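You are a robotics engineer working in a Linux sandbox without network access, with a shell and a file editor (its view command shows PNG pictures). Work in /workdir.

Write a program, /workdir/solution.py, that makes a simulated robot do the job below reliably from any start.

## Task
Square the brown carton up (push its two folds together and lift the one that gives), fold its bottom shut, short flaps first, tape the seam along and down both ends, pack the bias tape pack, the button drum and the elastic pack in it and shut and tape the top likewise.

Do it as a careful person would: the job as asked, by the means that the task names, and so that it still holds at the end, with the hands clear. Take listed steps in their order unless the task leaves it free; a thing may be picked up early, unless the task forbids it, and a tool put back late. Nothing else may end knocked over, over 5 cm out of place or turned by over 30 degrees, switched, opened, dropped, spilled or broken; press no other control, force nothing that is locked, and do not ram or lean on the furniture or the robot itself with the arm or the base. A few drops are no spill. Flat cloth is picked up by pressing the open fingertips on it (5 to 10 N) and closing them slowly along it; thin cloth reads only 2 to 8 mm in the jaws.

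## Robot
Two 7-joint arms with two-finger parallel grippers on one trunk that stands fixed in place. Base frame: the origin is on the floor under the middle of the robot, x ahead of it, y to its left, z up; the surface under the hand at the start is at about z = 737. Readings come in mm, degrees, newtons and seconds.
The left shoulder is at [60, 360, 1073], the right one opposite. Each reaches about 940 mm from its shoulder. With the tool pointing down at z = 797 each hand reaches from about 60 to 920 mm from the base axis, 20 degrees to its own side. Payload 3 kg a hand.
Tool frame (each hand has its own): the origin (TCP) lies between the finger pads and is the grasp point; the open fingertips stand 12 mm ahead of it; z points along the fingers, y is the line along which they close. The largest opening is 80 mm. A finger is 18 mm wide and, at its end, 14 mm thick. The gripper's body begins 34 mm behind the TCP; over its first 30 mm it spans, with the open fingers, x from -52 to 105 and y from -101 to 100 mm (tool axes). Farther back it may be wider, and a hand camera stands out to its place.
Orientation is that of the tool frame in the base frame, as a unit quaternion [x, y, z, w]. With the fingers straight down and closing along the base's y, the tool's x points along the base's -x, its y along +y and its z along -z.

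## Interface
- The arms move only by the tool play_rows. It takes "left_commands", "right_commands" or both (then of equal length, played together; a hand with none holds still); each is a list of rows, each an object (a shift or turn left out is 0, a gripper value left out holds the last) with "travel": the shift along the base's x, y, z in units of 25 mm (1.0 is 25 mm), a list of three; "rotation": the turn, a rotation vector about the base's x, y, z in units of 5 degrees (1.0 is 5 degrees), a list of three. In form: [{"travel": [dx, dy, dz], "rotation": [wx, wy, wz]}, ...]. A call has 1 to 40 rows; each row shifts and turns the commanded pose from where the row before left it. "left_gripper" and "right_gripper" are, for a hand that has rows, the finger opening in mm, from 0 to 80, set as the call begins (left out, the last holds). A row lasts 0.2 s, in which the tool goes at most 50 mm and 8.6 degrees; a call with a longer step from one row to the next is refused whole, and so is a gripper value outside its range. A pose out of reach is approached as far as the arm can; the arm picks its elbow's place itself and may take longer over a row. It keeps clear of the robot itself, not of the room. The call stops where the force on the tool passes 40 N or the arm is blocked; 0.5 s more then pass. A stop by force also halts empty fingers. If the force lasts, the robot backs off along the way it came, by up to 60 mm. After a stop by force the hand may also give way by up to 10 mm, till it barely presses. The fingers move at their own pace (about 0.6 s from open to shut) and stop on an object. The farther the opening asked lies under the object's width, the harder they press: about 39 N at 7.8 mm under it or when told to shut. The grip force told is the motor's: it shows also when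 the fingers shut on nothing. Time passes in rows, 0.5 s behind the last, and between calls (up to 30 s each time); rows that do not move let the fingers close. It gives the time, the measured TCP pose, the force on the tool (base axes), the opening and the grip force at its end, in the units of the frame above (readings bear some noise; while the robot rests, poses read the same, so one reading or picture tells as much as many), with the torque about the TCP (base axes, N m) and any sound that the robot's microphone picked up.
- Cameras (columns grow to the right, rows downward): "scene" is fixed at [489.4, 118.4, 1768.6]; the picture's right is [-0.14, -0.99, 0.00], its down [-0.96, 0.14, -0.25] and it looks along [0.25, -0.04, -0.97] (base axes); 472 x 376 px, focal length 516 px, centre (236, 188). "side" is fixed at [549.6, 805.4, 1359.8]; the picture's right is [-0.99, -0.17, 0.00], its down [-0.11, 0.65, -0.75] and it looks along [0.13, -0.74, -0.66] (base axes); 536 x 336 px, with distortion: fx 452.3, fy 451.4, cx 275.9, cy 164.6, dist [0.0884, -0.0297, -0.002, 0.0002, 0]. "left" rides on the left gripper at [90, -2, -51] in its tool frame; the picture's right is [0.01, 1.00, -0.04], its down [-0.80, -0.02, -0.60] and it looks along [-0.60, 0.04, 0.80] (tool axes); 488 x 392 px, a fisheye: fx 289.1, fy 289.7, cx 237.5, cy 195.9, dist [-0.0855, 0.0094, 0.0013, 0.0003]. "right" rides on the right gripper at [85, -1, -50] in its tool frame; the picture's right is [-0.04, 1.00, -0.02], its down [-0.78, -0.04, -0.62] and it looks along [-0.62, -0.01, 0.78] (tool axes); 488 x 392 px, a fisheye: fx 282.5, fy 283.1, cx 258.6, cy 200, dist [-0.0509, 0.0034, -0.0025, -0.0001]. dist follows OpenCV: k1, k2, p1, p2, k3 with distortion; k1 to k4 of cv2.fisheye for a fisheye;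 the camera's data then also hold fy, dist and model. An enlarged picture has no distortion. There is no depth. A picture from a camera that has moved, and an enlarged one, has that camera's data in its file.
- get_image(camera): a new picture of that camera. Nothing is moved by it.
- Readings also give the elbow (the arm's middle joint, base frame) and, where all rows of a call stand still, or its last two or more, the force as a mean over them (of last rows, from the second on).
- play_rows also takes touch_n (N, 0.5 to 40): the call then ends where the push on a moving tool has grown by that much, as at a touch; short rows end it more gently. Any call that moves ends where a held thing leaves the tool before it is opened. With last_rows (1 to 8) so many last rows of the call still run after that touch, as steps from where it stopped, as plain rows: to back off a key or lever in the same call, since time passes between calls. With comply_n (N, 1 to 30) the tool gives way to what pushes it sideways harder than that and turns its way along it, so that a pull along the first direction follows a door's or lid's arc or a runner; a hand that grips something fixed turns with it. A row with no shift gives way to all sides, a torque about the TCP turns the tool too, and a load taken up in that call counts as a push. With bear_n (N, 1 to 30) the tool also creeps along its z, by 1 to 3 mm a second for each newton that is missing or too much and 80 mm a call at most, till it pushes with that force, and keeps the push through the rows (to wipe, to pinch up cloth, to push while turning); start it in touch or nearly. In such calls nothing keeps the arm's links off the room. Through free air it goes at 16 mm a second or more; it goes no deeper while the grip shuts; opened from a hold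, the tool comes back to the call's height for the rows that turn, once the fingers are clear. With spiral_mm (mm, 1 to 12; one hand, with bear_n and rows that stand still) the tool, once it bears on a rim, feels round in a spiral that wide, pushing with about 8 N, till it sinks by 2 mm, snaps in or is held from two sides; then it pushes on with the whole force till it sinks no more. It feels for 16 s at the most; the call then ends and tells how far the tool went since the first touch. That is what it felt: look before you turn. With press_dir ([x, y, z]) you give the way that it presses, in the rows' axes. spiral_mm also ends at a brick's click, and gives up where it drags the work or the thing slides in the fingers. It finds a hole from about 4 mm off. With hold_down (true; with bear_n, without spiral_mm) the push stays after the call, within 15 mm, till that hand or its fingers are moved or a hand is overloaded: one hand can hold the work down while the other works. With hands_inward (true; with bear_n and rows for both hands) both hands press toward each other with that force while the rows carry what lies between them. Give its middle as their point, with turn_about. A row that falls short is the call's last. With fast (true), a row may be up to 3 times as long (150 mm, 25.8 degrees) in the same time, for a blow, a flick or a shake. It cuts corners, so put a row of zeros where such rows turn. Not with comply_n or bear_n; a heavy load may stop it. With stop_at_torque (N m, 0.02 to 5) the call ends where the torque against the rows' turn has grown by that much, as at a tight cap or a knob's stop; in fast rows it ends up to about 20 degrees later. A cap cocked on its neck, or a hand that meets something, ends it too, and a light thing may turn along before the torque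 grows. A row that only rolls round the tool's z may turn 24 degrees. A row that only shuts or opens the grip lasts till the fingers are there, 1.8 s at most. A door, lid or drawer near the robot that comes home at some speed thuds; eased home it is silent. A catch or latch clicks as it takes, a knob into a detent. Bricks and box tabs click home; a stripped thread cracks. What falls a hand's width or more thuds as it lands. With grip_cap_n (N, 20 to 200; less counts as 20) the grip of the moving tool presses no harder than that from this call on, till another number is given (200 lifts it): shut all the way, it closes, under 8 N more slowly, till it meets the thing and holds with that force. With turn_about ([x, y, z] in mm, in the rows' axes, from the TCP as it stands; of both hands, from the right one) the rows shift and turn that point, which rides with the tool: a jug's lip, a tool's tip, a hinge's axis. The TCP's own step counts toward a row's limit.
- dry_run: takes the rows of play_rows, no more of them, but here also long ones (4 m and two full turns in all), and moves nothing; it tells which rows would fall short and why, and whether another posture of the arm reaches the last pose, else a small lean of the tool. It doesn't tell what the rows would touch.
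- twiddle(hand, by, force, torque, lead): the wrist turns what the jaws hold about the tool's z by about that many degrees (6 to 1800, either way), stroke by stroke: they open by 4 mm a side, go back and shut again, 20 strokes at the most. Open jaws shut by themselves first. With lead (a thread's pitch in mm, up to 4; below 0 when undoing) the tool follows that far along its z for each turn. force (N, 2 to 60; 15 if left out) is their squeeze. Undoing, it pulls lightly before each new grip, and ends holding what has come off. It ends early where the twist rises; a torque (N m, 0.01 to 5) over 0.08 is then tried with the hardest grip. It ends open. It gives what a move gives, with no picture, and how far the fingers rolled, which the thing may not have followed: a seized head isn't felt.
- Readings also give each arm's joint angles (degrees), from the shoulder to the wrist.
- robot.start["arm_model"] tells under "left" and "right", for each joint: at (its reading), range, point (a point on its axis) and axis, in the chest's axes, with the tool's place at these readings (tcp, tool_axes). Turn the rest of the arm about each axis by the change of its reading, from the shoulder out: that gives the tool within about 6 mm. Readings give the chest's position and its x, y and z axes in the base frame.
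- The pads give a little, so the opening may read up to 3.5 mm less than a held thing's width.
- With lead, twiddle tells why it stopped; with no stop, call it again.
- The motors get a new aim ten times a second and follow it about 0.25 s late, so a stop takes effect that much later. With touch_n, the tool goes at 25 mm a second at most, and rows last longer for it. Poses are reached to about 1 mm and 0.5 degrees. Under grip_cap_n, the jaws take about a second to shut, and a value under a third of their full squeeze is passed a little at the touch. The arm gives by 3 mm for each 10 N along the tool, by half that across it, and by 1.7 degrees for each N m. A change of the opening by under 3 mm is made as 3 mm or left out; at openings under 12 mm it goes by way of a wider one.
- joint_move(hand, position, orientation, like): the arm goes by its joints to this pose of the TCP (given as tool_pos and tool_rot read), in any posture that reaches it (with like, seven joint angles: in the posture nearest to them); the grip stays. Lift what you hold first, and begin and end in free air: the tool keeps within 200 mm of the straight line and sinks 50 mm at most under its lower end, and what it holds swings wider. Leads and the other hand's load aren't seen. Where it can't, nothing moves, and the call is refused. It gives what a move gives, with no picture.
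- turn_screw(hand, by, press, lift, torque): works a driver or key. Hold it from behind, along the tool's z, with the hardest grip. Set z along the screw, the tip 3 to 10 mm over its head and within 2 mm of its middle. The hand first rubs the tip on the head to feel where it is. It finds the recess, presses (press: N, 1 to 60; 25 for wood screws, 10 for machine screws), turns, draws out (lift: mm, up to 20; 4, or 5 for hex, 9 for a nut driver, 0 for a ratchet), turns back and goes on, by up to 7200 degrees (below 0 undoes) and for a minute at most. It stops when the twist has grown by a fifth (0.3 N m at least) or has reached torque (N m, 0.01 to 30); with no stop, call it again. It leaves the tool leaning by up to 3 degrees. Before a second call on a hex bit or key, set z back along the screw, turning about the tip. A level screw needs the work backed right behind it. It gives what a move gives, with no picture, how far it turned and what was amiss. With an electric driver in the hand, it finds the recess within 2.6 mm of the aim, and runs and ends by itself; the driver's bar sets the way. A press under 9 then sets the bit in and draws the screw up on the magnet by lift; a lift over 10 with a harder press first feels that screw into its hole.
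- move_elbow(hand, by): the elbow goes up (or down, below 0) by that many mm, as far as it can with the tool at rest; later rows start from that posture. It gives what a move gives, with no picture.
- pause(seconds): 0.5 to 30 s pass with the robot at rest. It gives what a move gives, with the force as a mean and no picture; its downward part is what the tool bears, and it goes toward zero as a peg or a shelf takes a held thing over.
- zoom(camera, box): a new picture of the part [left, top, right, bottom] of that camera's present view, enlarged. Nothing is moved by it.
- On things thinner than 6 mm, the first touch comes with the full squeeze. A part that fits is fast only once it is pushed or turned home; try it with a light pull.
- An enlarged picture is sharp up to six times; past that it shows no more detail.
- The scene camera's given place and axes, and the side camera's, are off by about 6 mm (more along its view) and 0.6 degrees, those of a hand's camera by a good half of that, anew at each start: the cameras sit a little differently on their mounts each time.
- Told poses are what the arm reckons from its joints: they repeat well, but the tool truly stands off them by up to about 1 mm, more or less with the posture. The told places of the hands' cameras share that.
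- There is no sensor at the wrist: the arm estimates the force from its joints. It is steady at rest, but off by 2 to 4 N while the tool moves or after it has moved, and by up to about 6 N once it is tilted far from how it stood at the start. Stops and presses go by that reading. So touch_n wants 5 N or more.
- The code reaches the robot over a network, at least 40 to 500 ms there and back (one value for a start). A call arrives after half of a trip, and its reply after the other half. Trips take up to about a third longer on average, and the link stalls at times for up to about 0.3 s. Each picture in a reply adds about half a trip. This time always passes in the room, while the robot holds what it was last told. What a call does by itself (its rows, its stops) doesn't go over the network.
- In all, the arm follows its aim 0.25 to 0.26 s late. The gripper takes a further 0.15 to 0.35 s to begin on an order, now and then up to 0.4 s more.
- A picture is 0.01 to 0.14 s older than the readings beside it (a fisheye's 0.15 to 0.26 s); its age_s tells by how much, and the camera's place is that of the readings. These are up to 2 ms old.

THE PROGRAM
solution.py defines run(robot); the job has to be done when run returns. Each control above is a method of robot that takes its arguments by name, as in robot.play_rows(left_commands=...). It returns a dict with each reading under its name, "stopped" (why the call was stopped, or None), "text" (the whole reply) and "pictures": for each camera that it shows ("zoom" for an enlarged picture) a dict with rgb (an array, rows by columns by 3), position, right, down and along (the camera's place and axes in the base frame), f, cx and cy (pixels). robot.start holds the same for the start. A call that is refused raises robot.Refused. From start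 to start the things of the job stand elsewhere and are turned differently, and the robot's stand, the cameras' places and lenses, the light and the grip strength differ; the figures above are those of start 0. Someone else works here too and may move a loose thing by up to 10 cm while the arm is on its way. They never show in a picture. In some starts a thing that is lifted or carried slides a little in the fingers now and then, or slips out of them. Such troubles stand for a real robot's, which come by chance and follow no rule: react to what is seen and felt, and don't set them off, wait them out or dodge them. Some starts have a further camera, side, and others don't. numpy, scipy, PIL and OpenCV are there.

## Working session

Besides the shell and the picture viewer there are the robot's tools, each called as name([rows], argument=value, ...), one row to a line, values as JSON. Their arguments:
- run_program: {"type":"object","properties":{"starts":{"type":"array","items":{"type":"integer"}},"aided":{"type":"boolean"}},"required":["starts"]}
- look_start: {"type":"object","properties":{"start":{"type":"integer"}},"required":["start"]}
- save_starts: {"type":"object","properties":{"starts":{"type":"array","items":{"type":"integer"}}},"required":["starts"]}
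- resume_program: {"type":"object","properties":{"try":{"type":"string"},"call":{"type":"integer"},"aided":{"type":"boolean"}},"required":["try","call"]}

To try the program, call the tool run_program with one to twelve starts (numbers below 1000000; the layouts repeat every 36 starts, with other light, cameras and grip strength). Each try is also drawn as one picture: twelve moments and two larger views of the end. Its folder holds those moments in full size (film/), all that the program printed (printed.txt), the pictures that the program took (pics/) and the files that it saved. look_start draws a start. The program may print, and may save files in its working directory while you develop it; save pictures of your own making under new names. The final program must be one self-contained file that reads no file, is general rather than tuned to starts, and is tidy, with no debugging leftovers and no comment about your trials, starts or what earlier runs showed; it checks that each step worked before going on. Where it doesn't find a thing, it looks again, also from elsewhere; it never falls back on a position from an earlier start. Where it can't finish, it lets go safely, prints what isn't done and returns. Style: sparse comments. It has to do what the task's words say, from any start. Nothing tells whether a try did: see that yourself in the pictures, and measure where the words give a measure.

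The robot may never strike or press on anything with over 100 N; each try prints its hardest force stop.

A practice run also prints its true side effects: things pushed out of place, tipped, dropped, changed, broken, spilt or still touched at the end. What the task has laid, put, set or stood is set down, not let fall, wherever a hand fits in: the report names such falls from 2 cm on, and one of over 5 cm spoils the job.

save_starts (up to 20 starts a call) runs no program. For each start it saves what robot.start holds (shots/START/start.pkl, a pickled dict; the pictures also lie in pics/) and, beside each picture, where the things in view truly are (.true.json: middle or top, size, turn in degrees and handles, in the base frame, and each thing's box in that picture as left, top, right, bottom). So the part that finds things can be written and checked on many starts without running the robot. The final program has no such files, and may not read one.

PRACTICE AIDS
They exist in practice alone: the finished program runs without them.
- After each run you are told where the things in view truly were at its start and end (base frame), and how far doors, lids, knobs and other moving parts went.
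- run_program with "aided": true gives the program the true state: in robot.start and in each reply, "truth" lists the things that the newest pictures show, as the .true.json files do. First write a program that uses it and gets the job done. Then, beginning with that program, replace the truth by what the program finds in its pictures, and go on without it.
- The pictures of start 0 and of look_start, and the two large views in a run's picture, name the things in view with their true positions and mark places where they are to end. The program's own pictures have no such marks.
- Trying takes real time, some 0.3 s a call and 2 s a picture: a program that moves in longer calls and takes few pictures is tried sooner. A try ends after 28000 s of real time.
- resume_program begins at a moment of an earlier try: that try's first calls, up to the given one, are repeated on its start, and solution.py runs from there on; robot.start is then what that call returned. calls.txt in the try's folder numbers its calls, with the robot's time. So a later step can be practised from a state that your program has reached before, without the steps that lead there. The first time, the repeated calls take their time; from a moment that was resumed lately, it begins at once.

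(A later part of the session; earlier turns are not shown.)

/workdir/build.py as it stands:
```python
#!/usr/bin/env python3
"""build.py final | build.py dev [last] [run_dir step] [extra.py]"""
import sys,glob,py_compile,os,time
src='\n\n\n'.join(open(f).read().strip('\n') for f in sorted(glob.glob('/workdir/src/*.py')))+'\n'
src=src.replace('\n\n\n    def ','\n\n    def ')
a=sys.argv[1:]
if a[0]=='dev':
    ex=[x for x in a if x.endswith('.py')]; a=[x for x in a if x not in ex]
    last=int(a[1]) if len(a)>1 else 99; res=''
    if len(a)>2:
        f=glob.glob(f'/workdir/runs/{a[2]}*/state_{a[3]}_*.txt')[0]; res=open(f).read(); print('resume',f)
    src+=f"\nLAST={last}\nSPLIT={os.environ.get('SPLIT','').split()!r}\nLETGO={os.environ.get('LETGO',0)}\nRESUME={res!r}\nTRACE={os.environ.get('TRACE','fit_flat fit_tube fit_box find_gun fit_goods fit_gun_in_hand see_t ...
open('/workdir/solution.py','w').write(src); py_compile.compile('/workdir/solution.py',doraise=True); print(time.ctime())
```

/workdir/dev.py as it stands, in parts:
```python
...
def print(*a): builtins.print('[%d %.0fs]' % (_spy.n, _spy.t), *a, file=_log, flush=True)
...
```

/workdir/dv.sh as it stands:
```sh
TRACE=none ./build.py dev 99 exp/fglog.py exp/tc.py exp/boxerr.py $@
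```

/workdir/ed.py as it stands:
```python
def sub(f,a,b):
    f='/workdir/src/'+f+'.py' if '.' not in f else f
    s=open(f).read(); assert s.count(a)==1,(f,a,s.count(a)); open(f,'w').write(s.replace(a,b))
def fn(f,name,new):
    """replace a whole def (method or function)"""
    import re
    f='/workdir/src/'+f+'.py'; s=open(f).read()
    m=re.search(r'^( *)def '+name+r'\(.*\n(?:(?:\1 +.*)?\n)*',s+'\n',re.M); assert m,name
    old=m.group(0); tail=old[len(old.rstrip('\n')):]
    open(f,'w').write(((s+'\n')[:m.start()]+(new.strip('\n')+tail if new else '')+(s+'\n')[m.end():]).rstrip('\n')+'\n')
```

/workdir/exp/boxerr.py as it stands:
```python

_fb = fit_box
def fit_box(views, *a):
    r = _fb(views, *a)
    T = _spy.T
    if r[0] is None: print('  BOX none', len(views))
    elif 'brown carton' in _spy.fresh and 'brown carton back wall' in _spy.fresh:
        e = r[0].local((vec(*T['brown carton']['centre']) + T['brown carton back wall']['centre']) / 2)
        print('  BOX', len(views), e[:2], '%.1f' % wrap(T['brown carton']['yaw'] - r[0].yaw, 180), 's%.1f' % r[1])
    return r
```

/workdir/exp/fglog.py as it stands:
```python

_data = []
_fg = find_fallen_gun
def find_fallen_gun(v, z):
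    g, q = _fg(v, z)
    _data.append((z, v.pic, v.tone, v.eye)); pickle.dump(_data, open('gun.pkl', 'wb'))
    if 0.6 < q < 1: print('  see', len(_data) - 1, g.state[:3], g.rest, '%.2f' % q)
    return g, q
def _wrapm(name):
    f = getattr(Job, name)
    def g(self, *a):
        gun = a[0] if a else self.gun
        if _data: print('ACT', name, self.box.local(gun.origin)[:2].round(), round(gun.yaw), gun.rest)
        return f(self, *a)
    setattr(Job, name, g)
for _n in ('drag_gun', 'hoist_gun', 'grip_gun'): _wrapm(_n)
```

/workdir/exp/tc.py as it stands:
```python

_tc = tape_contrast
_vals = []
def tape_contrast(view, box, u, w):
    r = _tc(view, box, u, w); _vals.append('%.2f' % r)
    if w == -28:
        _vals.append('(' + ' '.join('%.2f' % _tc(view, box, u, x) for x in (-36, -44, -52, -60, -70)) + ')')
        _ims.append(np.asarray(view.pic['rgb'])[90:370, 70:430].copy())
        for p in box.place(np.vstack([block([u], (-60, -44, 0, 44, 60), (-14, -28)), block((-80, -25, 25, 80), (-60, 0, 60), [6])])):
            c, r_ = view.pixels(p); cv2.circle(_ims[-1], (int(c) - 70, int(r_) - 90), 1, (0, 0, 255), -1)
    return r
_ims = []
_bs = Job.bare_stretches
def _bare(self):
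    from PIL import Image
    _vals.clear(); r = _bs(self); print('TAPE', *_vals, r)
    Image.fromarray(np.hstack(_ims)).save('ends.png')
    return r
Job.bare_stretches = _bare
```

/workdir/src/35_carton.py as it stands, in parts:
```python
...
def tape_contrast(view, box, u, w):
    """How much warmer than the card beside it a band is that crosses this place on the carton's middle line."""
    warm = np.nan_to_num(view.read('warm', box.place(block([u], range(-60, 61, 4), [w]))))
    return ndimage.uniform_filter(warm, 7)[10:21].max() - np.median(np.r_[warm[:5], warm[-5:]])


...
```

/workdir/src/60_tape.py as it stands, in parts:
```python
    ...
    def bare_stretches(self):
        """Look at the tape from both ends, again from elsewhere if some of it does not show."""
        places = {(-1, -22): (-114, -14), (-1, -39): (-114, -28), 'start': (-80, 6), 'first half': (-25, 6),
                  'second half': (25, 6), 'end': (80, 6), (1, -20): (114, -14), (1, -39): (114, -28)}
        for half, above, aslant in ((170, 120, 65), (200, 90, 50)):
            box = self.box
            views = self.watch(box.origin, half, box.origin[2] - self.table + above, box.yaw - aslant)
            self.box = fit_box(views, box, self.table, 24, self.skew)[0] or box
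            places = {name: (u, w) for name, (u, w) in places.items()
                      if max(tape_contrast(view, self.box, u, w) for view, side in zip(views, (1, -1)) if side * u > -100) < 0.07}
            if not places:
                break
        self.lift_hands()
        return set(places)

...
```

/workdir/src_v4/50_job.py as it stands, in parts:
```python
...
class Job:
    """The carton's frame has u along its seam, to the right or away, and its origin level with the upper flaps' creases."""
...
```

```bash
cd /workdir && grep -h -B1 "TAPE\|FAILED\|>> " runs/106_*/log.txt | grep -v '^--' | cut -c1-200; python3 - <<'E'
from PIL import Image
import glob, numpy as np
ims=[Image.open(f) for f in sorted(glob.glob('runs/106_*/ends.png'))]
W=Image.new('RGB',(max(i.width for i in ims),sum(i.height for i in ims)))
for k,i in enumerate(ims): W.paste(i,(0,k*i.height))
W.save('m.png')
E
grep -h " watch \| lift_hands " runs/106_start205/moves.txt | tail -3 | cut -c1-260
```

```text
[30 41s] done 1 slide the carton into reach W2 B[0 -0 0 0] T[0 -0 0 0] flat 491,60,742 y-88 t0 
[44 82s] >> open_tube left hand out of reach, approached as far as the arm can: row 1
[99 220s]   BOX 1 [0.1 2.6] 0.6 s2.2
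[159 334s] >> release_carton right hand out of reach, approached as far as the arm can: row 1
[165 345s]   BOX 2 [-0.7 -1. ] 0.9 s3.7
[166 346s] TAPE 0.24 0.25 (0.25 0.24 0.22 0.01 0.00) 0.36 0.28 0.39 0.30 0.37 0.27 0.36 0.22 0.41 0.41 (0.39 0.40 0.30 0.01 0.00) set()
[307 660s]   BOX 1 [ 0.7 -0.5] 0.8 s-1.9
[368 776s] >> release_carton right hand out of reach, approached as far as the arm can: row 1
[374 786s]   BOX 2 [-1. -0.] 0.2 s-1.0
[375 788s] TAPE 0.21 0.20 (0.20 0.20 0.20 0.19 0.18) 0.36 0.28 0.37 0.28 0.35 0.25 0.35 0.20 0.38 0.37 (0.37 0.37 0.36 0.35 0.34) set()
[40 56s] done 1 slide the carton into reach W2 B[0 -0 0 0] T[0 -0 0 0] flat 395,1,734 y-90 t0 
[54 97s] >> open_tube left hand out of reach, approached as far as the arm can: row 1
[110 233s]   BOX 1 [-1.8  2.8] 0.8 s1.3
[146 297s] >> tape_far_end left hand out of reach, approached as far as the arm can: row 1
[176 362s]   BOX 2 [-0.3  0.5] 0.1 s3.2
[177 364s] TAPE 0.61 0.61 (0.60 0.59 0.53 0.11 0.00) 0.61 0.62 0.62 0.67 0.62 0.64 0.60 0.53 0.64 0.64 (0.62 0.62 0.48 0.02 0.00) set()
[321 683s]   BOX 1 [-1.2 -0.2] 0.0 s-2.4
[357 746s] >> tape_far_end left hand out of reach, approached as far as the arm can: row 1
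[383 801s] >> release_carton right hand out of reach, approached as far as the arm can: row 1
[389 812s]   BOX 2 [-1.7  0.4] 0.6 s-1.3
[390 814s] TAPE 0.55 0.53 (0.53 0.53 0.52 0.53 0.50) 0.62 0.63 0.63 0.65 0.59 0.58 0.59 0.48 0.58 0.57 (0.55 0.55 0.53 0.52 0.50) set()
[40 54s] done 1 slide the carton into reach W2 B[0 -0 0 0] T[0 -0 0 0] flat 473,61,733 y-90 t0 
[54 93s] >> open_tube left hand out of reach, approached as far as the arm can: row 1
[109 227s]   BOX 1 [0.3 1.9] -0.3 s1.4
[169 340s] >> release_carton right hand out of reach, approached as far as the arm can: row 1
[175 349s]   BOX 2 [ 1.4 -3. ] 0.6 s2.3
[176 350s] TAPE 0.29 0.29 (0.29 0.29 0.25 0.01 0.00) 0.38 0.31 0.40 0.33 0.42 0.31 0.41 0.26 0.49 0.48 (0.48 0.48 0.44 0.06 0.00) set()
[317 658s]   BOX 1 [ 1.8 -0.8] -0.9 s-2.5
[376 769s] >> release_carton right hand out of reach, approached as far as the arm can: row 1
[382 780s]   BOX 2 [ 2.5 -1.5] 0.3 s-2.5
[383 782s] TAPE 0.27 0.25 (0.25 0.22 0.22 0.22 0.20) 0.37 0.29 0.39 0.33 0.39 0.30 0.39 0.25 0.45 0.44 (0.44 0.43 0.43 0.42 0.42) set()
[109 223s]   BOX 1 [0.3 3.4] 0.4 s1.6
[146 286s] >> tape_far_end left hand out of reach, approached as far as the arm can: row 1
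[170 336s] >> release_carton right hand out of reach, approached as far as the arm can: row 1
[176 348s]   BOX 2 [0.5 0.2] 0.3 s4.7
[177 349s] TAPE 0.42 0.40 (0.41 0.41 0.24 0.01 0.00) 0.36 0.42 0.37 0.45 0.38 0.40 0.35 0.28 0.39 0.39 (0.38 0.38 0.32 0.02 -0.00) set()
[321 656s]   BOX 1 [-0.3 -0. ] 0.9 s-3.8
[358 718s] >> tape_far_end left hand out of reach, approached as far as the arm can: row 1
[382 770s] >> release_carton right hand out of reach, approached as far as the arm can: row 1
[388 782s]   BOX 2 [-1.1 -1.2] 1.1 s-0.1
[389 784s] TAPE 0.36 0.33 (0.36 0.35 0.36 0.33 0.33) 0.36 0.35 0.38 0.44 0.36 0.36 0.35 0.29 0.36 0.36 (0.35 0.35 0.34 0.34 0.33) set()
388 watch get_image left
389 watch get_image right
390 lift_hands L 515,109,1032 F1,-2,-0 w56 R 255,-110,1032 F-0,0,-1 w80 W87 B[90 90 90 90] T[90 90 90 90] box 391,0,784 y-167 t90  # 22,-2,7,127,0,55,-111 50,-41,2,162,1,59,11 # tape 397,-20,751 y102 t0 | button 382,43,752 y99 t0 | elastic 391,-20,781 y103 t0 
```

View /workdir/m.png

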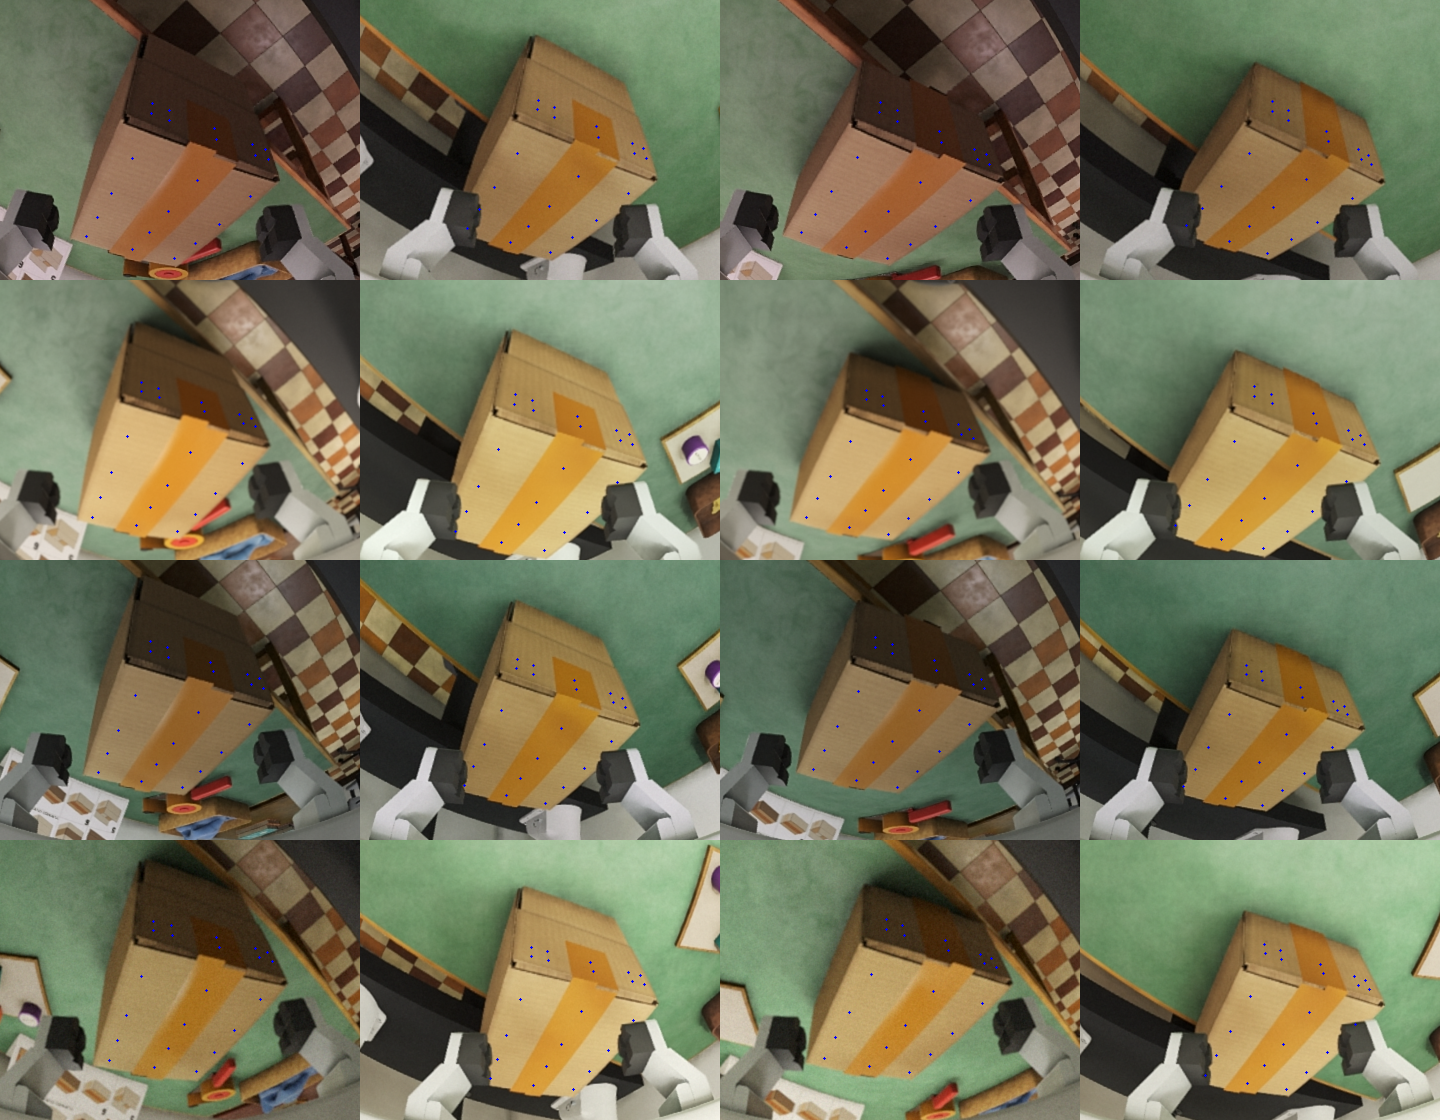

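```bash
cd /workdir && cat > exp/skip.py <<'E'

_tw, _tp = Job.tape_wall, Job.tape
_skip = []
def _tape(self):
    first = 1 if self.gun_home.origin[1] > 500 else -1
    _skip.append(first if self.box.origin[2] - self.table > 140 else -first)
    return _tp(self)
def _wall(self, side, heights, depths, steep, step):
    if side in _skip:
        _skip.clear(); print('SKIP', side)
        self.laid |= {(side, w) for w in heights}; depths = [138]
    return _tw(self, side, heights, depths, steep, step)
Job.tape_wall, Job.tape = _wall, _tape
E
bash dv.sh exp/skip.py
```

```text
Tue Jan  5 03:08:29 2027
```

run_program(starts=[210,211], aided=true)

```text
start 210: the program ran to its end; ended at 218 s after 98 calls; force stops 0; side effects: post carton back bottom is still touched; post carton front bottom is still touched; picture: runs/107_start210/film.png
truly, at the start (base frame, mm): brown carton middle [697.0, 199.0, 747.0], turned -103.0 degrees; bias tape pack middle [670.0, -254.0, 771.0], turned -35.0 degrees; brown carton inside top [653.0, 209.0, 824.0], turned -103.0 degrees; button drum middle [598.0, -179.0, 771.0], turned 90.0 degrees; elastic pack middle [730.0, -205.0, 770.0], turned 116.0 degrees; brown carton left bottom flap middle [622.0, 252.0, 754.0], turned to 0.0 degrees (shut 90.0, open 0.0); brown carton left wall middle [705.0, 233.0, 754.0], turned to 2.0 degrees (shut 90.0, open 0.0); brown carton front bottom flap middle [610.0, 219.0, 747.0], turned to 0.0 degrees (shut 90.0, open 0.0); order board middle [678.0, -231.0, 751.0], turned -85.0 degrees; brown carton left top flap middle [787.0, 214.0, 754.0], turned to 0.0 degrees (shut 90.0, open 0.0); brown carton front top flap middle [783.0, 179.0, 747.0], turned to 0.0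 degrees (shut 90.0, open 0.0); brown carton back bottom flap middle [577.0, 73.0, 756.0], turned to 0.0 degrees (shut 90.0, open 0.0); brown carton back wall middle [663.0, 53.0, 756.0], turned to 178.0 degrees (shut 90.0, open 0.0); brown carton right bottom flap middle [573.0, 37.0, 750.0], turned to -0.0 degrees (shut 90.0, open 0.0); small yellow t-shirt middle [672.0, -466.0, 798.0], its own corners (two of the hem, then the upper outer ends) [[678.0, -545.0, 767.0], [668.0, -473.0, 767.0], [769.0, -415.0, 767.0], [596.0, -522.0, 767.0]], the middle of its top edge [693.0, -381.0, 771.0], 20% lying open; brown carton right wall middle [656.0, 18.0, 750.0], turned to 2.0 degrees (shut 90.0, open 0.0)
truly, at the end (base frame, mm): brown carton middle [573.0, 29.0, 872.0], turned 14.0 degrees; bias tape pack middle [670.0, -254.0, 771.0], turned -35.0 degrees; brown carton inside top [554.0, 103.0, 916.0], turned 14.0 degrees; button drum middle [598.0, -179.0, 771.0], turned 90.0 degrees; elastic pack middle [730.0, -205.0, 770.0], turned 116.0 degrees; brown carton right bottom flap middle [629.0, 123.0, 919.0], turned to 89.7 degrees (shut 90.0, open 0.0); brown carton back bottom flap middle [551.0, 142.0, 922.0], turned to 90.0 degrees (shut 90.0, open 0.0); brown carton front bottom flap middle [564.0, 66.0, 922.0], turned to 90.0 degrees (shut 90.0, open 0.0); brown carton left bottom flap middle [486.0, 85.0, 919.0], turned to 89.7 degrees (shut 90.0, open 0.0); brown carton right wall middle [666.0, 131.0, 872.0], turned to 87.4 degrees (shut 90.0, open 0.0); brown carton back wall middle [542.0, 179.0, 872.0], turned to 92.6 degrees (shut 90.0, open 0.0); brown carton left wall middle [449.0, 77.0, 872.0], turned to 87.4 degrees (shut 90.0, open 0.0);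 brown carton right top flap middle [666.0, 131.0, 787.0], turned to -0.0 degrees (shut 90.0, open 0.0); brown carton back top flap middle [543.0, 177.0, 783.0], turned to 3.5 degrees (shut 90.0, open 0.0); brown carton front top flap middle [573.0, 27.0, 783.0], turned to -2.6 degrees (shut 90.0, open 0.0); brown carton left top flap middle [449.0, 77.0, 787.0], turned to 0.0 degrees (shut 90.0, open 0.0)
truly, parts that move: brown carton left bottom flap turns from 90 (shut) to 0 (open) degrees: 0 at the start, 0 to 99.8 on the way, 89.7 at the end; brown carton left wall turns from 90 (shut) to 0 (open) degrees: 2 at the start, 2 to 90.7 on the way, 87.4 at the end; brown carton front bottom flap turns from 90 (shut) to 0 (open) degrees: 0 at the start, -0.3 to 90.3 on the way, 90 at the end; brown carton left top flap turns from 90 (shut) to 0 (open) degrees: 0 at the start, 0 to 0 on the way, 0 at the end; brown carton front top flap turns from 90 (shut) to 0 (open) degrees: 0 at the start, -2.6 to 3.6 on the way, -2.6 at the end; brown carton back bottom flap turns from 90 (shut) to 0 (open) degrees: 0 at the start, 0 to 90.3 on the way, 90 at the end; brown carton back wall turns from 90 (shut) to 0 (open) degrees: 178 at the start, 89.3 to 178 on the way, 92.6 at the end; brown carton right bottom flap turns from 90 (shut) to 0 (open) degrees: -0 at the start, -0 to 90.3 on the way, 89.7 at the end

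start 211: the program ran to its end; ended at 217 s after 99 calls; force stops 0; side effects: post carton back bottom is still touched; post carton front bottom is still touched; picture: runs/107_start211/film.png
truly, at the start (base frame, mm): bias tape pack middle [682.0, -168.0, 777.0], turned -65.0 degrees; brown carton inside top [719.0, 264.0, 828.0], turned -158.0 degrees; button drum middle [716.0, -51.0, 777.0], turned -135.0 degrees; elastic pack middle [785.0, -120.0, 776.0], turned -49.0 degrees; order board middle [718.0, -119.0, 755.0], turned -135.0 degrees; brown carton right top flap middle [595.0, 75.0, 754.0], turned to -0.0 degrees (shut 90.0, open 0.0); brown carton back top flap middle [629.0, 85.0, 760.0], turned to 0.0 degrees (shut 90.0, open 0.0); brown carton back bottom flap middle [564.0, 250.0, 760.0], turned to 0.0 degrees (shut 90.0, open 0.0); brown carton right bottom flap middle [532.0, 233.0, 754.0], turned to -0.0 degrees (shut 90.0, open 0.0); brown carton front bottom flap middle [703.0, 305.0, 751.0], turned to 0.0 degrees (shut 90.0, open 0.0); brown carton left bottom flap middle [737.0, 315.0, 758.0], turned to 0.0 degrees (shut 90.0, open 0.0); brown carton right wall middle [564.0, 154.0, 754.0], turned to 2.0 degrees (shut 90.0, open 0.0); brown carton back wall middle [596.0, 167.0, 760.0], turned to 178.0 degrees (shut 90.0, open 0.0)
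truly, at the end (base frame, mm): brown carton middle [570.0, 29.0, 876.0], turned 14.0 degrees; bias tape pack middle [682.0, -168.0, 777.0], turned -65.0 degrees; brown carton inside top [551.0, 103.0, 920.0], turned 14.0 degrees; button drum middle [716.0, -51.0, 777.0], turned -135.0 degrees; elastic pack middle [785.0, -120.0, 776.0], turned -49.0 degrees; brown carton right bottom flap middle [626.0, 124.0, 923.0], turned to 90.0 degrees (shut 90.0, open 0.0); brown carton back bottom flap middle [548.0, 142.0, 926.0], turned to 90.3 degrees (shut 90.0, open 0.0); brown carton front bottom flap middle [561.0, 66.0, 926.0], turned to 90.3 degrees (shut 90.0, open 0.0); brown carton left bottom flap middle [484.0, 84.0, 923.0], turned to 90.0 degrees (shut 90.0, open 0.0); brown carton right wall middle [663.0, 132.0, 876.0], turned to 87.4 degrees (shut 90.0, open 0.0); brown carton back wall middle [539.0, 179.0, 876.0], turned to 92.6 degrees (shut 90.0, open 0.0); brown carton left wall middle [446.0, 77.0, 876.0], turned to 87.4 degrees (shut 90.0, open 0.0); brown carton right top flap middle [663.0, 131.0, 791.0], turned to -0.1 degrees (shut 90.0, open 0.0); brown carton back top flap middle [540.0, 177.0, 787.0], turned to 3.7 degrees (shut 90.0, open 0.0); brown carton front top flap middle [571.0, 27.0, 787.0], turned to -2.8 degrees (shut 90.0, open 0.0); brown carton left top flap middle [446.0, 77.0, 791.0], turned to 0.0 degrees (shut 90.0, open 0.0)
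truly, parts that move: brown carton right top flap turns from 90 (shut) to 0 (open) degrees: -0 at the start, -0.1 to -0 on the way, -0.1 at the end; brown carton back top flap turns from 90 (shut) to 0 (open) degrees: 0 at the start, -1.7 to 3.7 on the way, 3.7 at the end; brown carton back bottom flap turns from 90 (shut) to 0 (open) degrees: 0 at the start, -0.3 to 90.3 on the way, 90.3 at the end; brown carton right bottom flap turns from 90 (shut) to 0 (open) degrees: -0 at the start, -0 to 90.8 on the way, 90 at the end; brown carton front bottom flap turns from 90 (shut) to 0 (open) degrees: 0 at the start, -0.2 to 90.3 on the way, 90.3 at the end; brown carton left bottom flap turns from 90 (shut) to 0 (open) degrees: 0 at the start, 0 to 100 on the way, 90 at the end; brown carton right wall turns from 90 (shut) to 0 (open) degrees: 2 at the start, 2 to 90.9 on the way, 87.4 at the end; brown carton back wall turns from 90 (shut) to 0 (open) degrees: 178 at the start, 89.1 to 178 on the way, 92.6 at the end
```

```bash
cd /workdir && grep -h FAILED runs/107_*/log.txt | cut -c1-220; sed -i 's/self.gun_home.origin\[1\]/self.gun.origin[1]/; s/> 500/> 470/' exp/skip.py && bash dv.sh exp/skip.py
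```

```text
[95 217s] FAILED 6 tape the bottom AttributeError("'NoneType' object has no attribute 'origin'") W87 B[90 90 90 90] T[0 -0 -3 4] box 558,104,872 y14 t90 _tape:1788
[96 216s] FAILED 6 tape the bottom AttributeError("'NoneType' object has no attribute 'origin'") W87 B[90 90 90 90] T[0 -0 -3 4] box 554,104,876 y14 t90 _tape:1788
Tue Jan  5 03:15:14 2027
```

run_program(starts=[210,211], aided=true)

```text
start 210: the program ran to its end; ended at 818 s after 384 calls; force stops 0; side effects: none; picture: runs/108_start210/film.png
truly, at the start (base frame, mm): brown carton middle [697.0, 199.0, 747.0], turned -103.0 degrees; bias tape pack middle [670.0, -254.0, 771.0], turned -35.0 degrees; brown carton inside top [653.0, 209.0, 824.0], turned -103.0 degrees; button drum middle [598.0, -179.0, 771.0], turned 90.0 degrees; elastic pack middle [730.0, -205.0, 770.0], turned 116.0 degrees; brown carton left bottom flap middle [622.0, 252.0, 754.0], turned to 0.0 degrees (shut 90.0, open 0.0); brown carton left wall middle [705.0, 233.0, 754.0], turned to 2.0 degrees (shut 90.0, open 0.0); brown carton front bottom flap middle [610.0, 219.0, 747.0], turned to 0.0 degrees (shut 90.0, open 0.0); order board middle [678.0, -231.0, 751.0], turned -85.0 degrees; brown carton left top flap middle [787.0, 214.0, 754.0], turned to 0.0 degrees (shut 90.0, open 0.0); brown carton front top flap middle [783.0, 179.0, 747.0], turned to 0.0 degrees (shut 90.0, open 0.0); brown carton back bottom flap middle [577.0, 73.0, 756.0], turned to 0.0 degrees (shut 90.0, open 0.0); brown carton back wall middle [663.0, 53.0, 756.0], turned to 178.0 degrees (shut 90.0, open 0.0); brown carton right bottom flap middle [573.0, 37.0, 750.0], turned to -0.0 degrees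 (shut 90.0, open 0.0); small yellow t-shirt middle [672.0, -466.0, 798.0], its own corners (two of the hem, then the upper outer ends) [[678.0, -545.0, 767.0], [668.0, -473.0, 767.0], [769.0, -415.0, 767.0], [596.0, -522.0, 767.0]], the middle of its top edge [693.0, -381.0, 771.0], 20% lying open; brown carton right wall middle [656.0, 18.0, 750.0], turned to 2.0 degrees (shut 90.0, open 0.0)
truly, at the end (base frame, mm): brown carton middle [406.0, -16.0, 798.0], turned -167.0 degrees; bias tape pack middle [383.0, 38.0, 764.0], turned 103.0 degrees; brown carton inside top [389.0, 59.0, 753.0], turned -167.0 degrees; button drum middle [374.0, 101.0, 764.0], turned -75.0 degrees; elastic pack middle [387.0, 40.0, 794.0], turned -77.0 degrees; brown carton right top flap middle [314.0, 43.0, 845.0], turned to 89.9 degrees (shut 90.0, open 0.0); brown carton left top flap middle [458.0, 73.0, 845.0], turned to 89.9 degrees (shut 90.0, open 0.0); brown carton back top flap middle [374.0, 95.0, 848.0], turned to 90.2 degrees (shut 90.0, open 0.0); brown carton front top flap middle [397.0, 21.0, 848.0], turned to 90.2 degrees (shut 90.0, open 0.0); brown carton right wall middle [277.0, 33.0, 798.0], turned to 87.5 degrees (shut 90.0, open 0.0); brown carton left wall middle [495.0, 83.0, 798.0], turned to 87.5 degrees (shut 90.0, open 0.0); brown carton back wall middle [366.0, 132.0, 798.0], turned to 92.5 degrees (shut 90.0, open 0.0); brown carton left bottom flap middle [458.0, 73.0, 751.0], turned to 89.7 degrees (shut 90.0, open 0.0); brown carton back bottom flap middle [374.0, 95.0, 747.0], turned to 90.0 degrees (shut 90.0, open 0.0); brown carton front bottom flap middle [397.0, 21.0, 747.0], turned to 90.0 degrees (shut 90.0, open 0.0)
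truly, parts that move: brown carton left bottom flap turns from 90 (shut) to 0 (open) degrees: 0 at the start, 0 to 99.5 on the way, 89.7 at the end; brown carton left wall turns from 90 (shut) to 0 (open) degrees: 2 at the start, 2 to 90.1 on the way, 87.5 at the end; brown carton front bottom flap turns from 90 (shut) to 0 (open) degrees: 0 at the start, -0.3 to 90.3 on the way, 90 at the end; brown carton left top flap turns from 90 (shut) to 0 (open) degrees: 0 at the start, 0 to 90.4 on the way, 89.9 at the end; brown carton front top flap turns from 90 (shut) to 0 (open) degrees: 0 at the start, -2.8 to 90.3 on the way, 90.2 at the end; brown carton back bottom flap turns from 90 (shut) to 0 (open) degrees: 0 at the start, -0.1 to 90.3 on the way, 90 at the end; brown carton back wall turns from 90 (shut) to 0 (open) degrees: 178 at the start, 89.9 to 178 on the way, 92.5 at the end; brown carton right bottom flap turns from 90 (shut) to 0 (open) degrees: -0 at the start, -0 to 90.3 on the way, 89.7 at the end

start 211: the program ran to its end; ended at 806 s after 384 calls; force stops 1, the hardest at 40 N; side effects: none; picture: runs/108_start211/film.png
truly, at the start (base frame, mm): bias tape pack middle [682.0, -168.0, 777.0], turned -65.0 degrees; brown carton inside top [719.0, 264.0, 828.0], turned -158.0 degrees; button drum middle [716.0, -51.0, 777.0], turned -135.0 degrees; elastic pack middle [785.0, -120.0, 776.0], turned -49.0 degrees; order board middle [718.0, -119.0, 755.0], turned -135.0 degrees; brown carton right top flap middle [595.0, 75.0, 754.0], turned to -0.0 degrees (shut 90.0, open 0.0); brown carton back top flap middle [629.0, 85.0, 760.0], turned to 0.0 degrees (shut 90.0, open 0.0); brown carton back bottom flap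 middle [564.0, 250.0, 760.0], turned to 0.0 degrees (shut 90.0, open 0.0); brown carton right bottom flap middle [532.0, 233.0, 754.0], turned to -0.0 degrees (shut 90.0, open 0.0); brown carton front bottom flap middle [703.0, 305.0, 751.0], turned to 0.0 degrees (shut 90.0, open 0.0); brown carton left bottom flap middle [737.0, 315.0, 758.0], turned to 0.0 degrees (shut 90.0, open 0.0); brown carton right wall middle [564.0, 154.0, 754.0], turned to 2.0 degrees (shut 90.0, open 0.0); brown carton back wall middle [596.0, 167.0, 760.0], turned to 178.0 degrees (shut 90.0, open 0.0)
truly, at the end (base frame, mm): brown carton middle [445.0, -6.0, 802.0], turned -167.0 degrees; bias tape pack middle [428.0, 45.0, 769.0], turned 103.0 degrees; brown carton inside top [429.0, 69.0, 757.0], turned -167.0 degrees; button drum middle [416.0, 110.0, 769.0], turned 57.0 degrees; brown carton right top flap middle [353.0, 54.0, 849.0], turned to 89.9 degrees (shut 90.0, open 0.0); brown carton left top flap middle [498.0, 83.0, 849.0], turned to 89.9 degrees (shut 90.0, open 0.0); brown carton back top flap middle [414.0, 105.0, 852.0], turned to 90.2 degrees (shut 90.0, open 0.0); brown carton front top flap middle [437.0, 31.0, 852.0], turned to 90.2 degrees (shut 90.0, open 0.0); brown carton right wall middle [316.0, 44.0, 802.0], turned to 87.4 degrees (shut 90.0, open 0.0); brown carton left wall middle [535.0, 93.0, 802.0], turned to 87.4 degrees (shut 90.0, open 0.0); brown carton back wall middle [405.0, 143.0, 802.0], turned to 92.6 degrees (shut 90.0, open 0.0); brown carton right bottom flap middle [353.0, 54.0, 755.0], turned to 89.7 degrees (shut 90.0, open 0.0); brown carton left bottom flap middle [498.0, 83.0, 755.0], turned to 89.7 degrees (shut 90.0, open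 0.0); brown carton back bottom flap middle [414.0, 105.0, 751.0], turned to 90.0 degrees (shut 90.0, open 0.0); brown carton front bottom flap middle [437.0, 31.0, 751.0], turned to 90.0 degrees (shut 90.0, open 0.0)
truly, parts that move: brown carton right top flap turns from 90 (shut) to 0 (open) degrees: -0 at the start, -0.1 to 99.4 on the way, 89.9 at the end; brown carton back top flap turns from 90 (shut) to 0 (open) degrees: 0 at the start, -89.1 to 90.3 on the way, 90.2 at the end; brown carton back bottom flap turns from 90 (shut) to 0 (open) degrees: 0 at the start, 0 to 90.3 on the way, 90 at the end; brown carton right bottom flap turns from 90 (shut) to 0 (open) degrees: -0 at the start, -0 to 90.3 on the way, 89.7 at the end; brown carton front bottom flap turns from 90 (shut) to 0 (open) degrees: 0 at the start, -0.4 to 90.3 on the way, 90 at the end; brown carton left bottom flap turns from 90 (shut) to 0 (open) degrees: 0 at the start, 0 to 99.9 on the way, 89.7 at the end; brown carton right wall turns from 90 (shut) to 0 (open) degrees: 2 at the start, 2 to 91 on the way, 87.4 at the end; brown carton back wall turns from 90 (shut) to 0 (open) degrees: 178 at the start, 89 to 178 on the way, 92.6 at the end
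```

```bash
cd /workdir && grep -h "TAPE\|FAILED\|SKIP\|stopped" runs/108_*/log.txt | cut -c1-200; echo; grep -n "elastic" runs/108_start211/moves.txt | tail -4 | sed -E 's/ L [0-9].*#.*#(.*)#.*/ \1/' | cut -c1-200; grep " set_down " runs/108_start211/moves.txt | tail -4 | cut -c1-100;  python3 - <<'E'
from PIL import Image
import glob, numpy as np
ims=[Image.open(f) for f in sorted(glob.glob('runs/108_*/ends.png'))]
W=Image.new('RGB',(max(i.width for i in ims),sum(i.height for i in ims)))
for k,i in enumerate(ims): W.paste(i,(0,k*i.height))
W.save('m.png')
E
```

```text
[117 259s] SKIP -1
[170 356s] TAPE -0.00 0.01 (0.01 0.01 0.01 -0.00 0.01) 0.44 0.45 0.47 0.49 0.48 0.45 0.45 0.35 0.52 0.50 (0.51 0.51 0.46 0.04 -0.00) 0.16 0.11 (0.01 0.01 0.02 0.00 0.01) set()
[357 768s] SKIP 1
[384 818s] TAPE 0.42 0.37 (0.35 0.30 0.29 0.27 0.28) 0.45 0.43 0.46 0.46 0.46 0.43 0.42 0.33 0.00 -0.00 (0.00 -0.00 -0.00 0.00 -0.00) 0.21 0.21 (0.02 0.01 0.01 0.01 0.02) set()
[32 48s] >> feel stopped in row 11 (left hand): the force on the tool passed its limit at 40 N 
[145 308s] SKIP 1
[171 355s] TAPE 0.45 0.43 (0.43 0.40 0.40 0.23 0.00) 0.44 0.43 0.47 0.43 0.50 0.33 0.49 0.30 0.01 -0.01 (-0.00 -0.00 -0.01 -0.00 -0.00) 0.21 0.21 (0.02 0.01 0.00 -0.00 0.00) set()
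[330 710s] SKIP -1
[384 806s] TAPE 0.42 -0.00 (-0.00 -0.00 0.00 0.00 0.00) 0.45 0.45 0.48 0.44 0.49 0.37 0.46 0.28 0.52 0.50 (0.50 0.50 0.50 0.49 0.47) 0.16 (0.02 0.01 0.00 -0.00 -0.00) set()

339:375 watch  tape 428,45,769 y103 t0 | button 416,110,769 y57 t0 | elastic 427,49,800 y102 t0 
340:376 watch  tape 428,45,769 y103 t0 | button 416,110,769 y57 t0 | elastic 427,49,800 y102 t0 
343:380 watch  tape 428,45,769 y103 t0 | button 416,110,769 y57 t0 | elastic 427,49,800 y102 t0 
346:384 lift_hands  tape 428,45,769 y103 t0 | button 416,110,769 y57 t0 | elastic 427,49,800 y102 t0 
250 set_down L 470,337,1050 F1,1,-0 w60 R 511,100,792 F-1,1,2 w63 W88 B[90 90 90 90] T[0 0 0 -89] bo
269 set_down L 472,337,1050 F1,-1,1 w60 R 466,102,964 F-1,-1,-2 w43 W88 B[90 90 90 90] T[0 0 0 -64] 
270 set_down L 472,337,1050 F1,-1,2 w60 R 467,101,817 F-3,-3,4 w43 W88 B[90 90 90 90] T[0 0 0 -64] b
271 set_down L 472,337,1050 F1,-1,2 w60 R 467,101,817 F-3,-2,-0 w57 W88 B[90 90 90 90] T[0 0 0 -64] 
```

View /workdir/m.png

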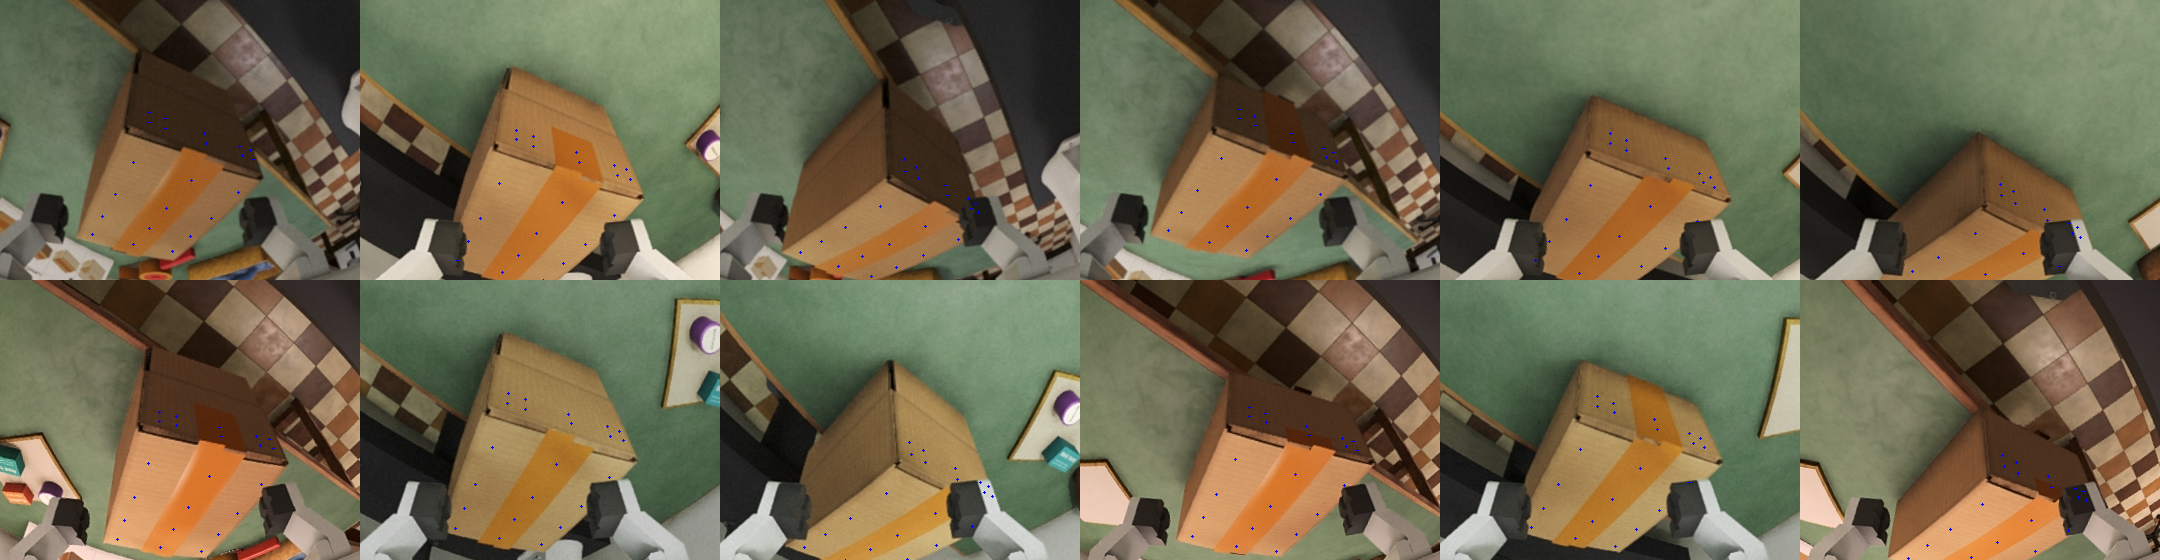

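```bash
cd /workdir && cat > e1.py <<'E'
from ed import *
sub('35_carton', 'np.median(np.r_[warm[:5], warm[-5:]])', 'max(np.median(warm[:4]), np.median(warm[-4:]))')
sub('35_carton', 'How much warmer than the card beside it a band is that crosses this place on the carton\'s middle line.', 'How much warmer the carton\'s middle line is at this place than the card on either side of it.')
sub('60_tape', '(200, 90, 50)', '(150, 160, 72)')
E
PYTHONPATH=$PYTHONPATH:. python3 e1.py; sed -n '/^29 /,/^36 /p' runs/108_start211/moves.txt | sed -E 's/ B\[.*\] (flat|box)/ /; s/# tape.*//' | cut -c1-230; bash dv.sh exp/skip.py
```

```text
29 watch get_image left
30 watch get_image right
31 open_tube L 475,315,780 F0,-1,3 w40 R 437,-98,779 F1,0,-2 w40 W2  457,107,751 y-96 t0  # 15,18,-7,151,11,11,-97 15,23,16,143,-21,16,-35 
32 feel L 475,315,762 F-1,0,0 w40 R 437,-98,779 F1,-1,-2 w40 W2  457,107,751 y-96 t0 stopped in row 11 (left hand): the force on the tool passed its limit at 40 N  # 14,22,-5,150,12,9,-98 15,23,16,143,-21,16,-35 
33 open_tube L 475,315,763 F-1,-1,1 w40 R 436,-98,763 F0,0,1 w40 W2  457,107,751 y-96 t0  # 14,22,-5,150,12,9,-98 18,25,13,142,-24,14,-32 
34 open_tube L 473,300,763 F0,21,1 w40 R 438,-85,765 F-3,-22,-1 w40 W2  457,107,751 y-96 t0  # 17,22,-6,150,11,9,-96 19,26,13,140,-23,16,-31 
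35 open_tube L 473,301,763 F-0,24,2 w40 R 439,-77,807 F-1,-22,2 w40 W18  457,107,751 y-96 t0  # 16,21,-6,150,11,9,-96 16,19,18,141,-18,22,-34 
36 open_tube L 474,305,763 F-2,11,1 w40 R 439,-74,807 F-1,-13,0 w40 W18  457,111,751 y-96 t0  # 15,21,-5,150,11,9,-96 16,20,18,141,-18,22,-34 
Tue Jan  5 03:39:32 2027
```

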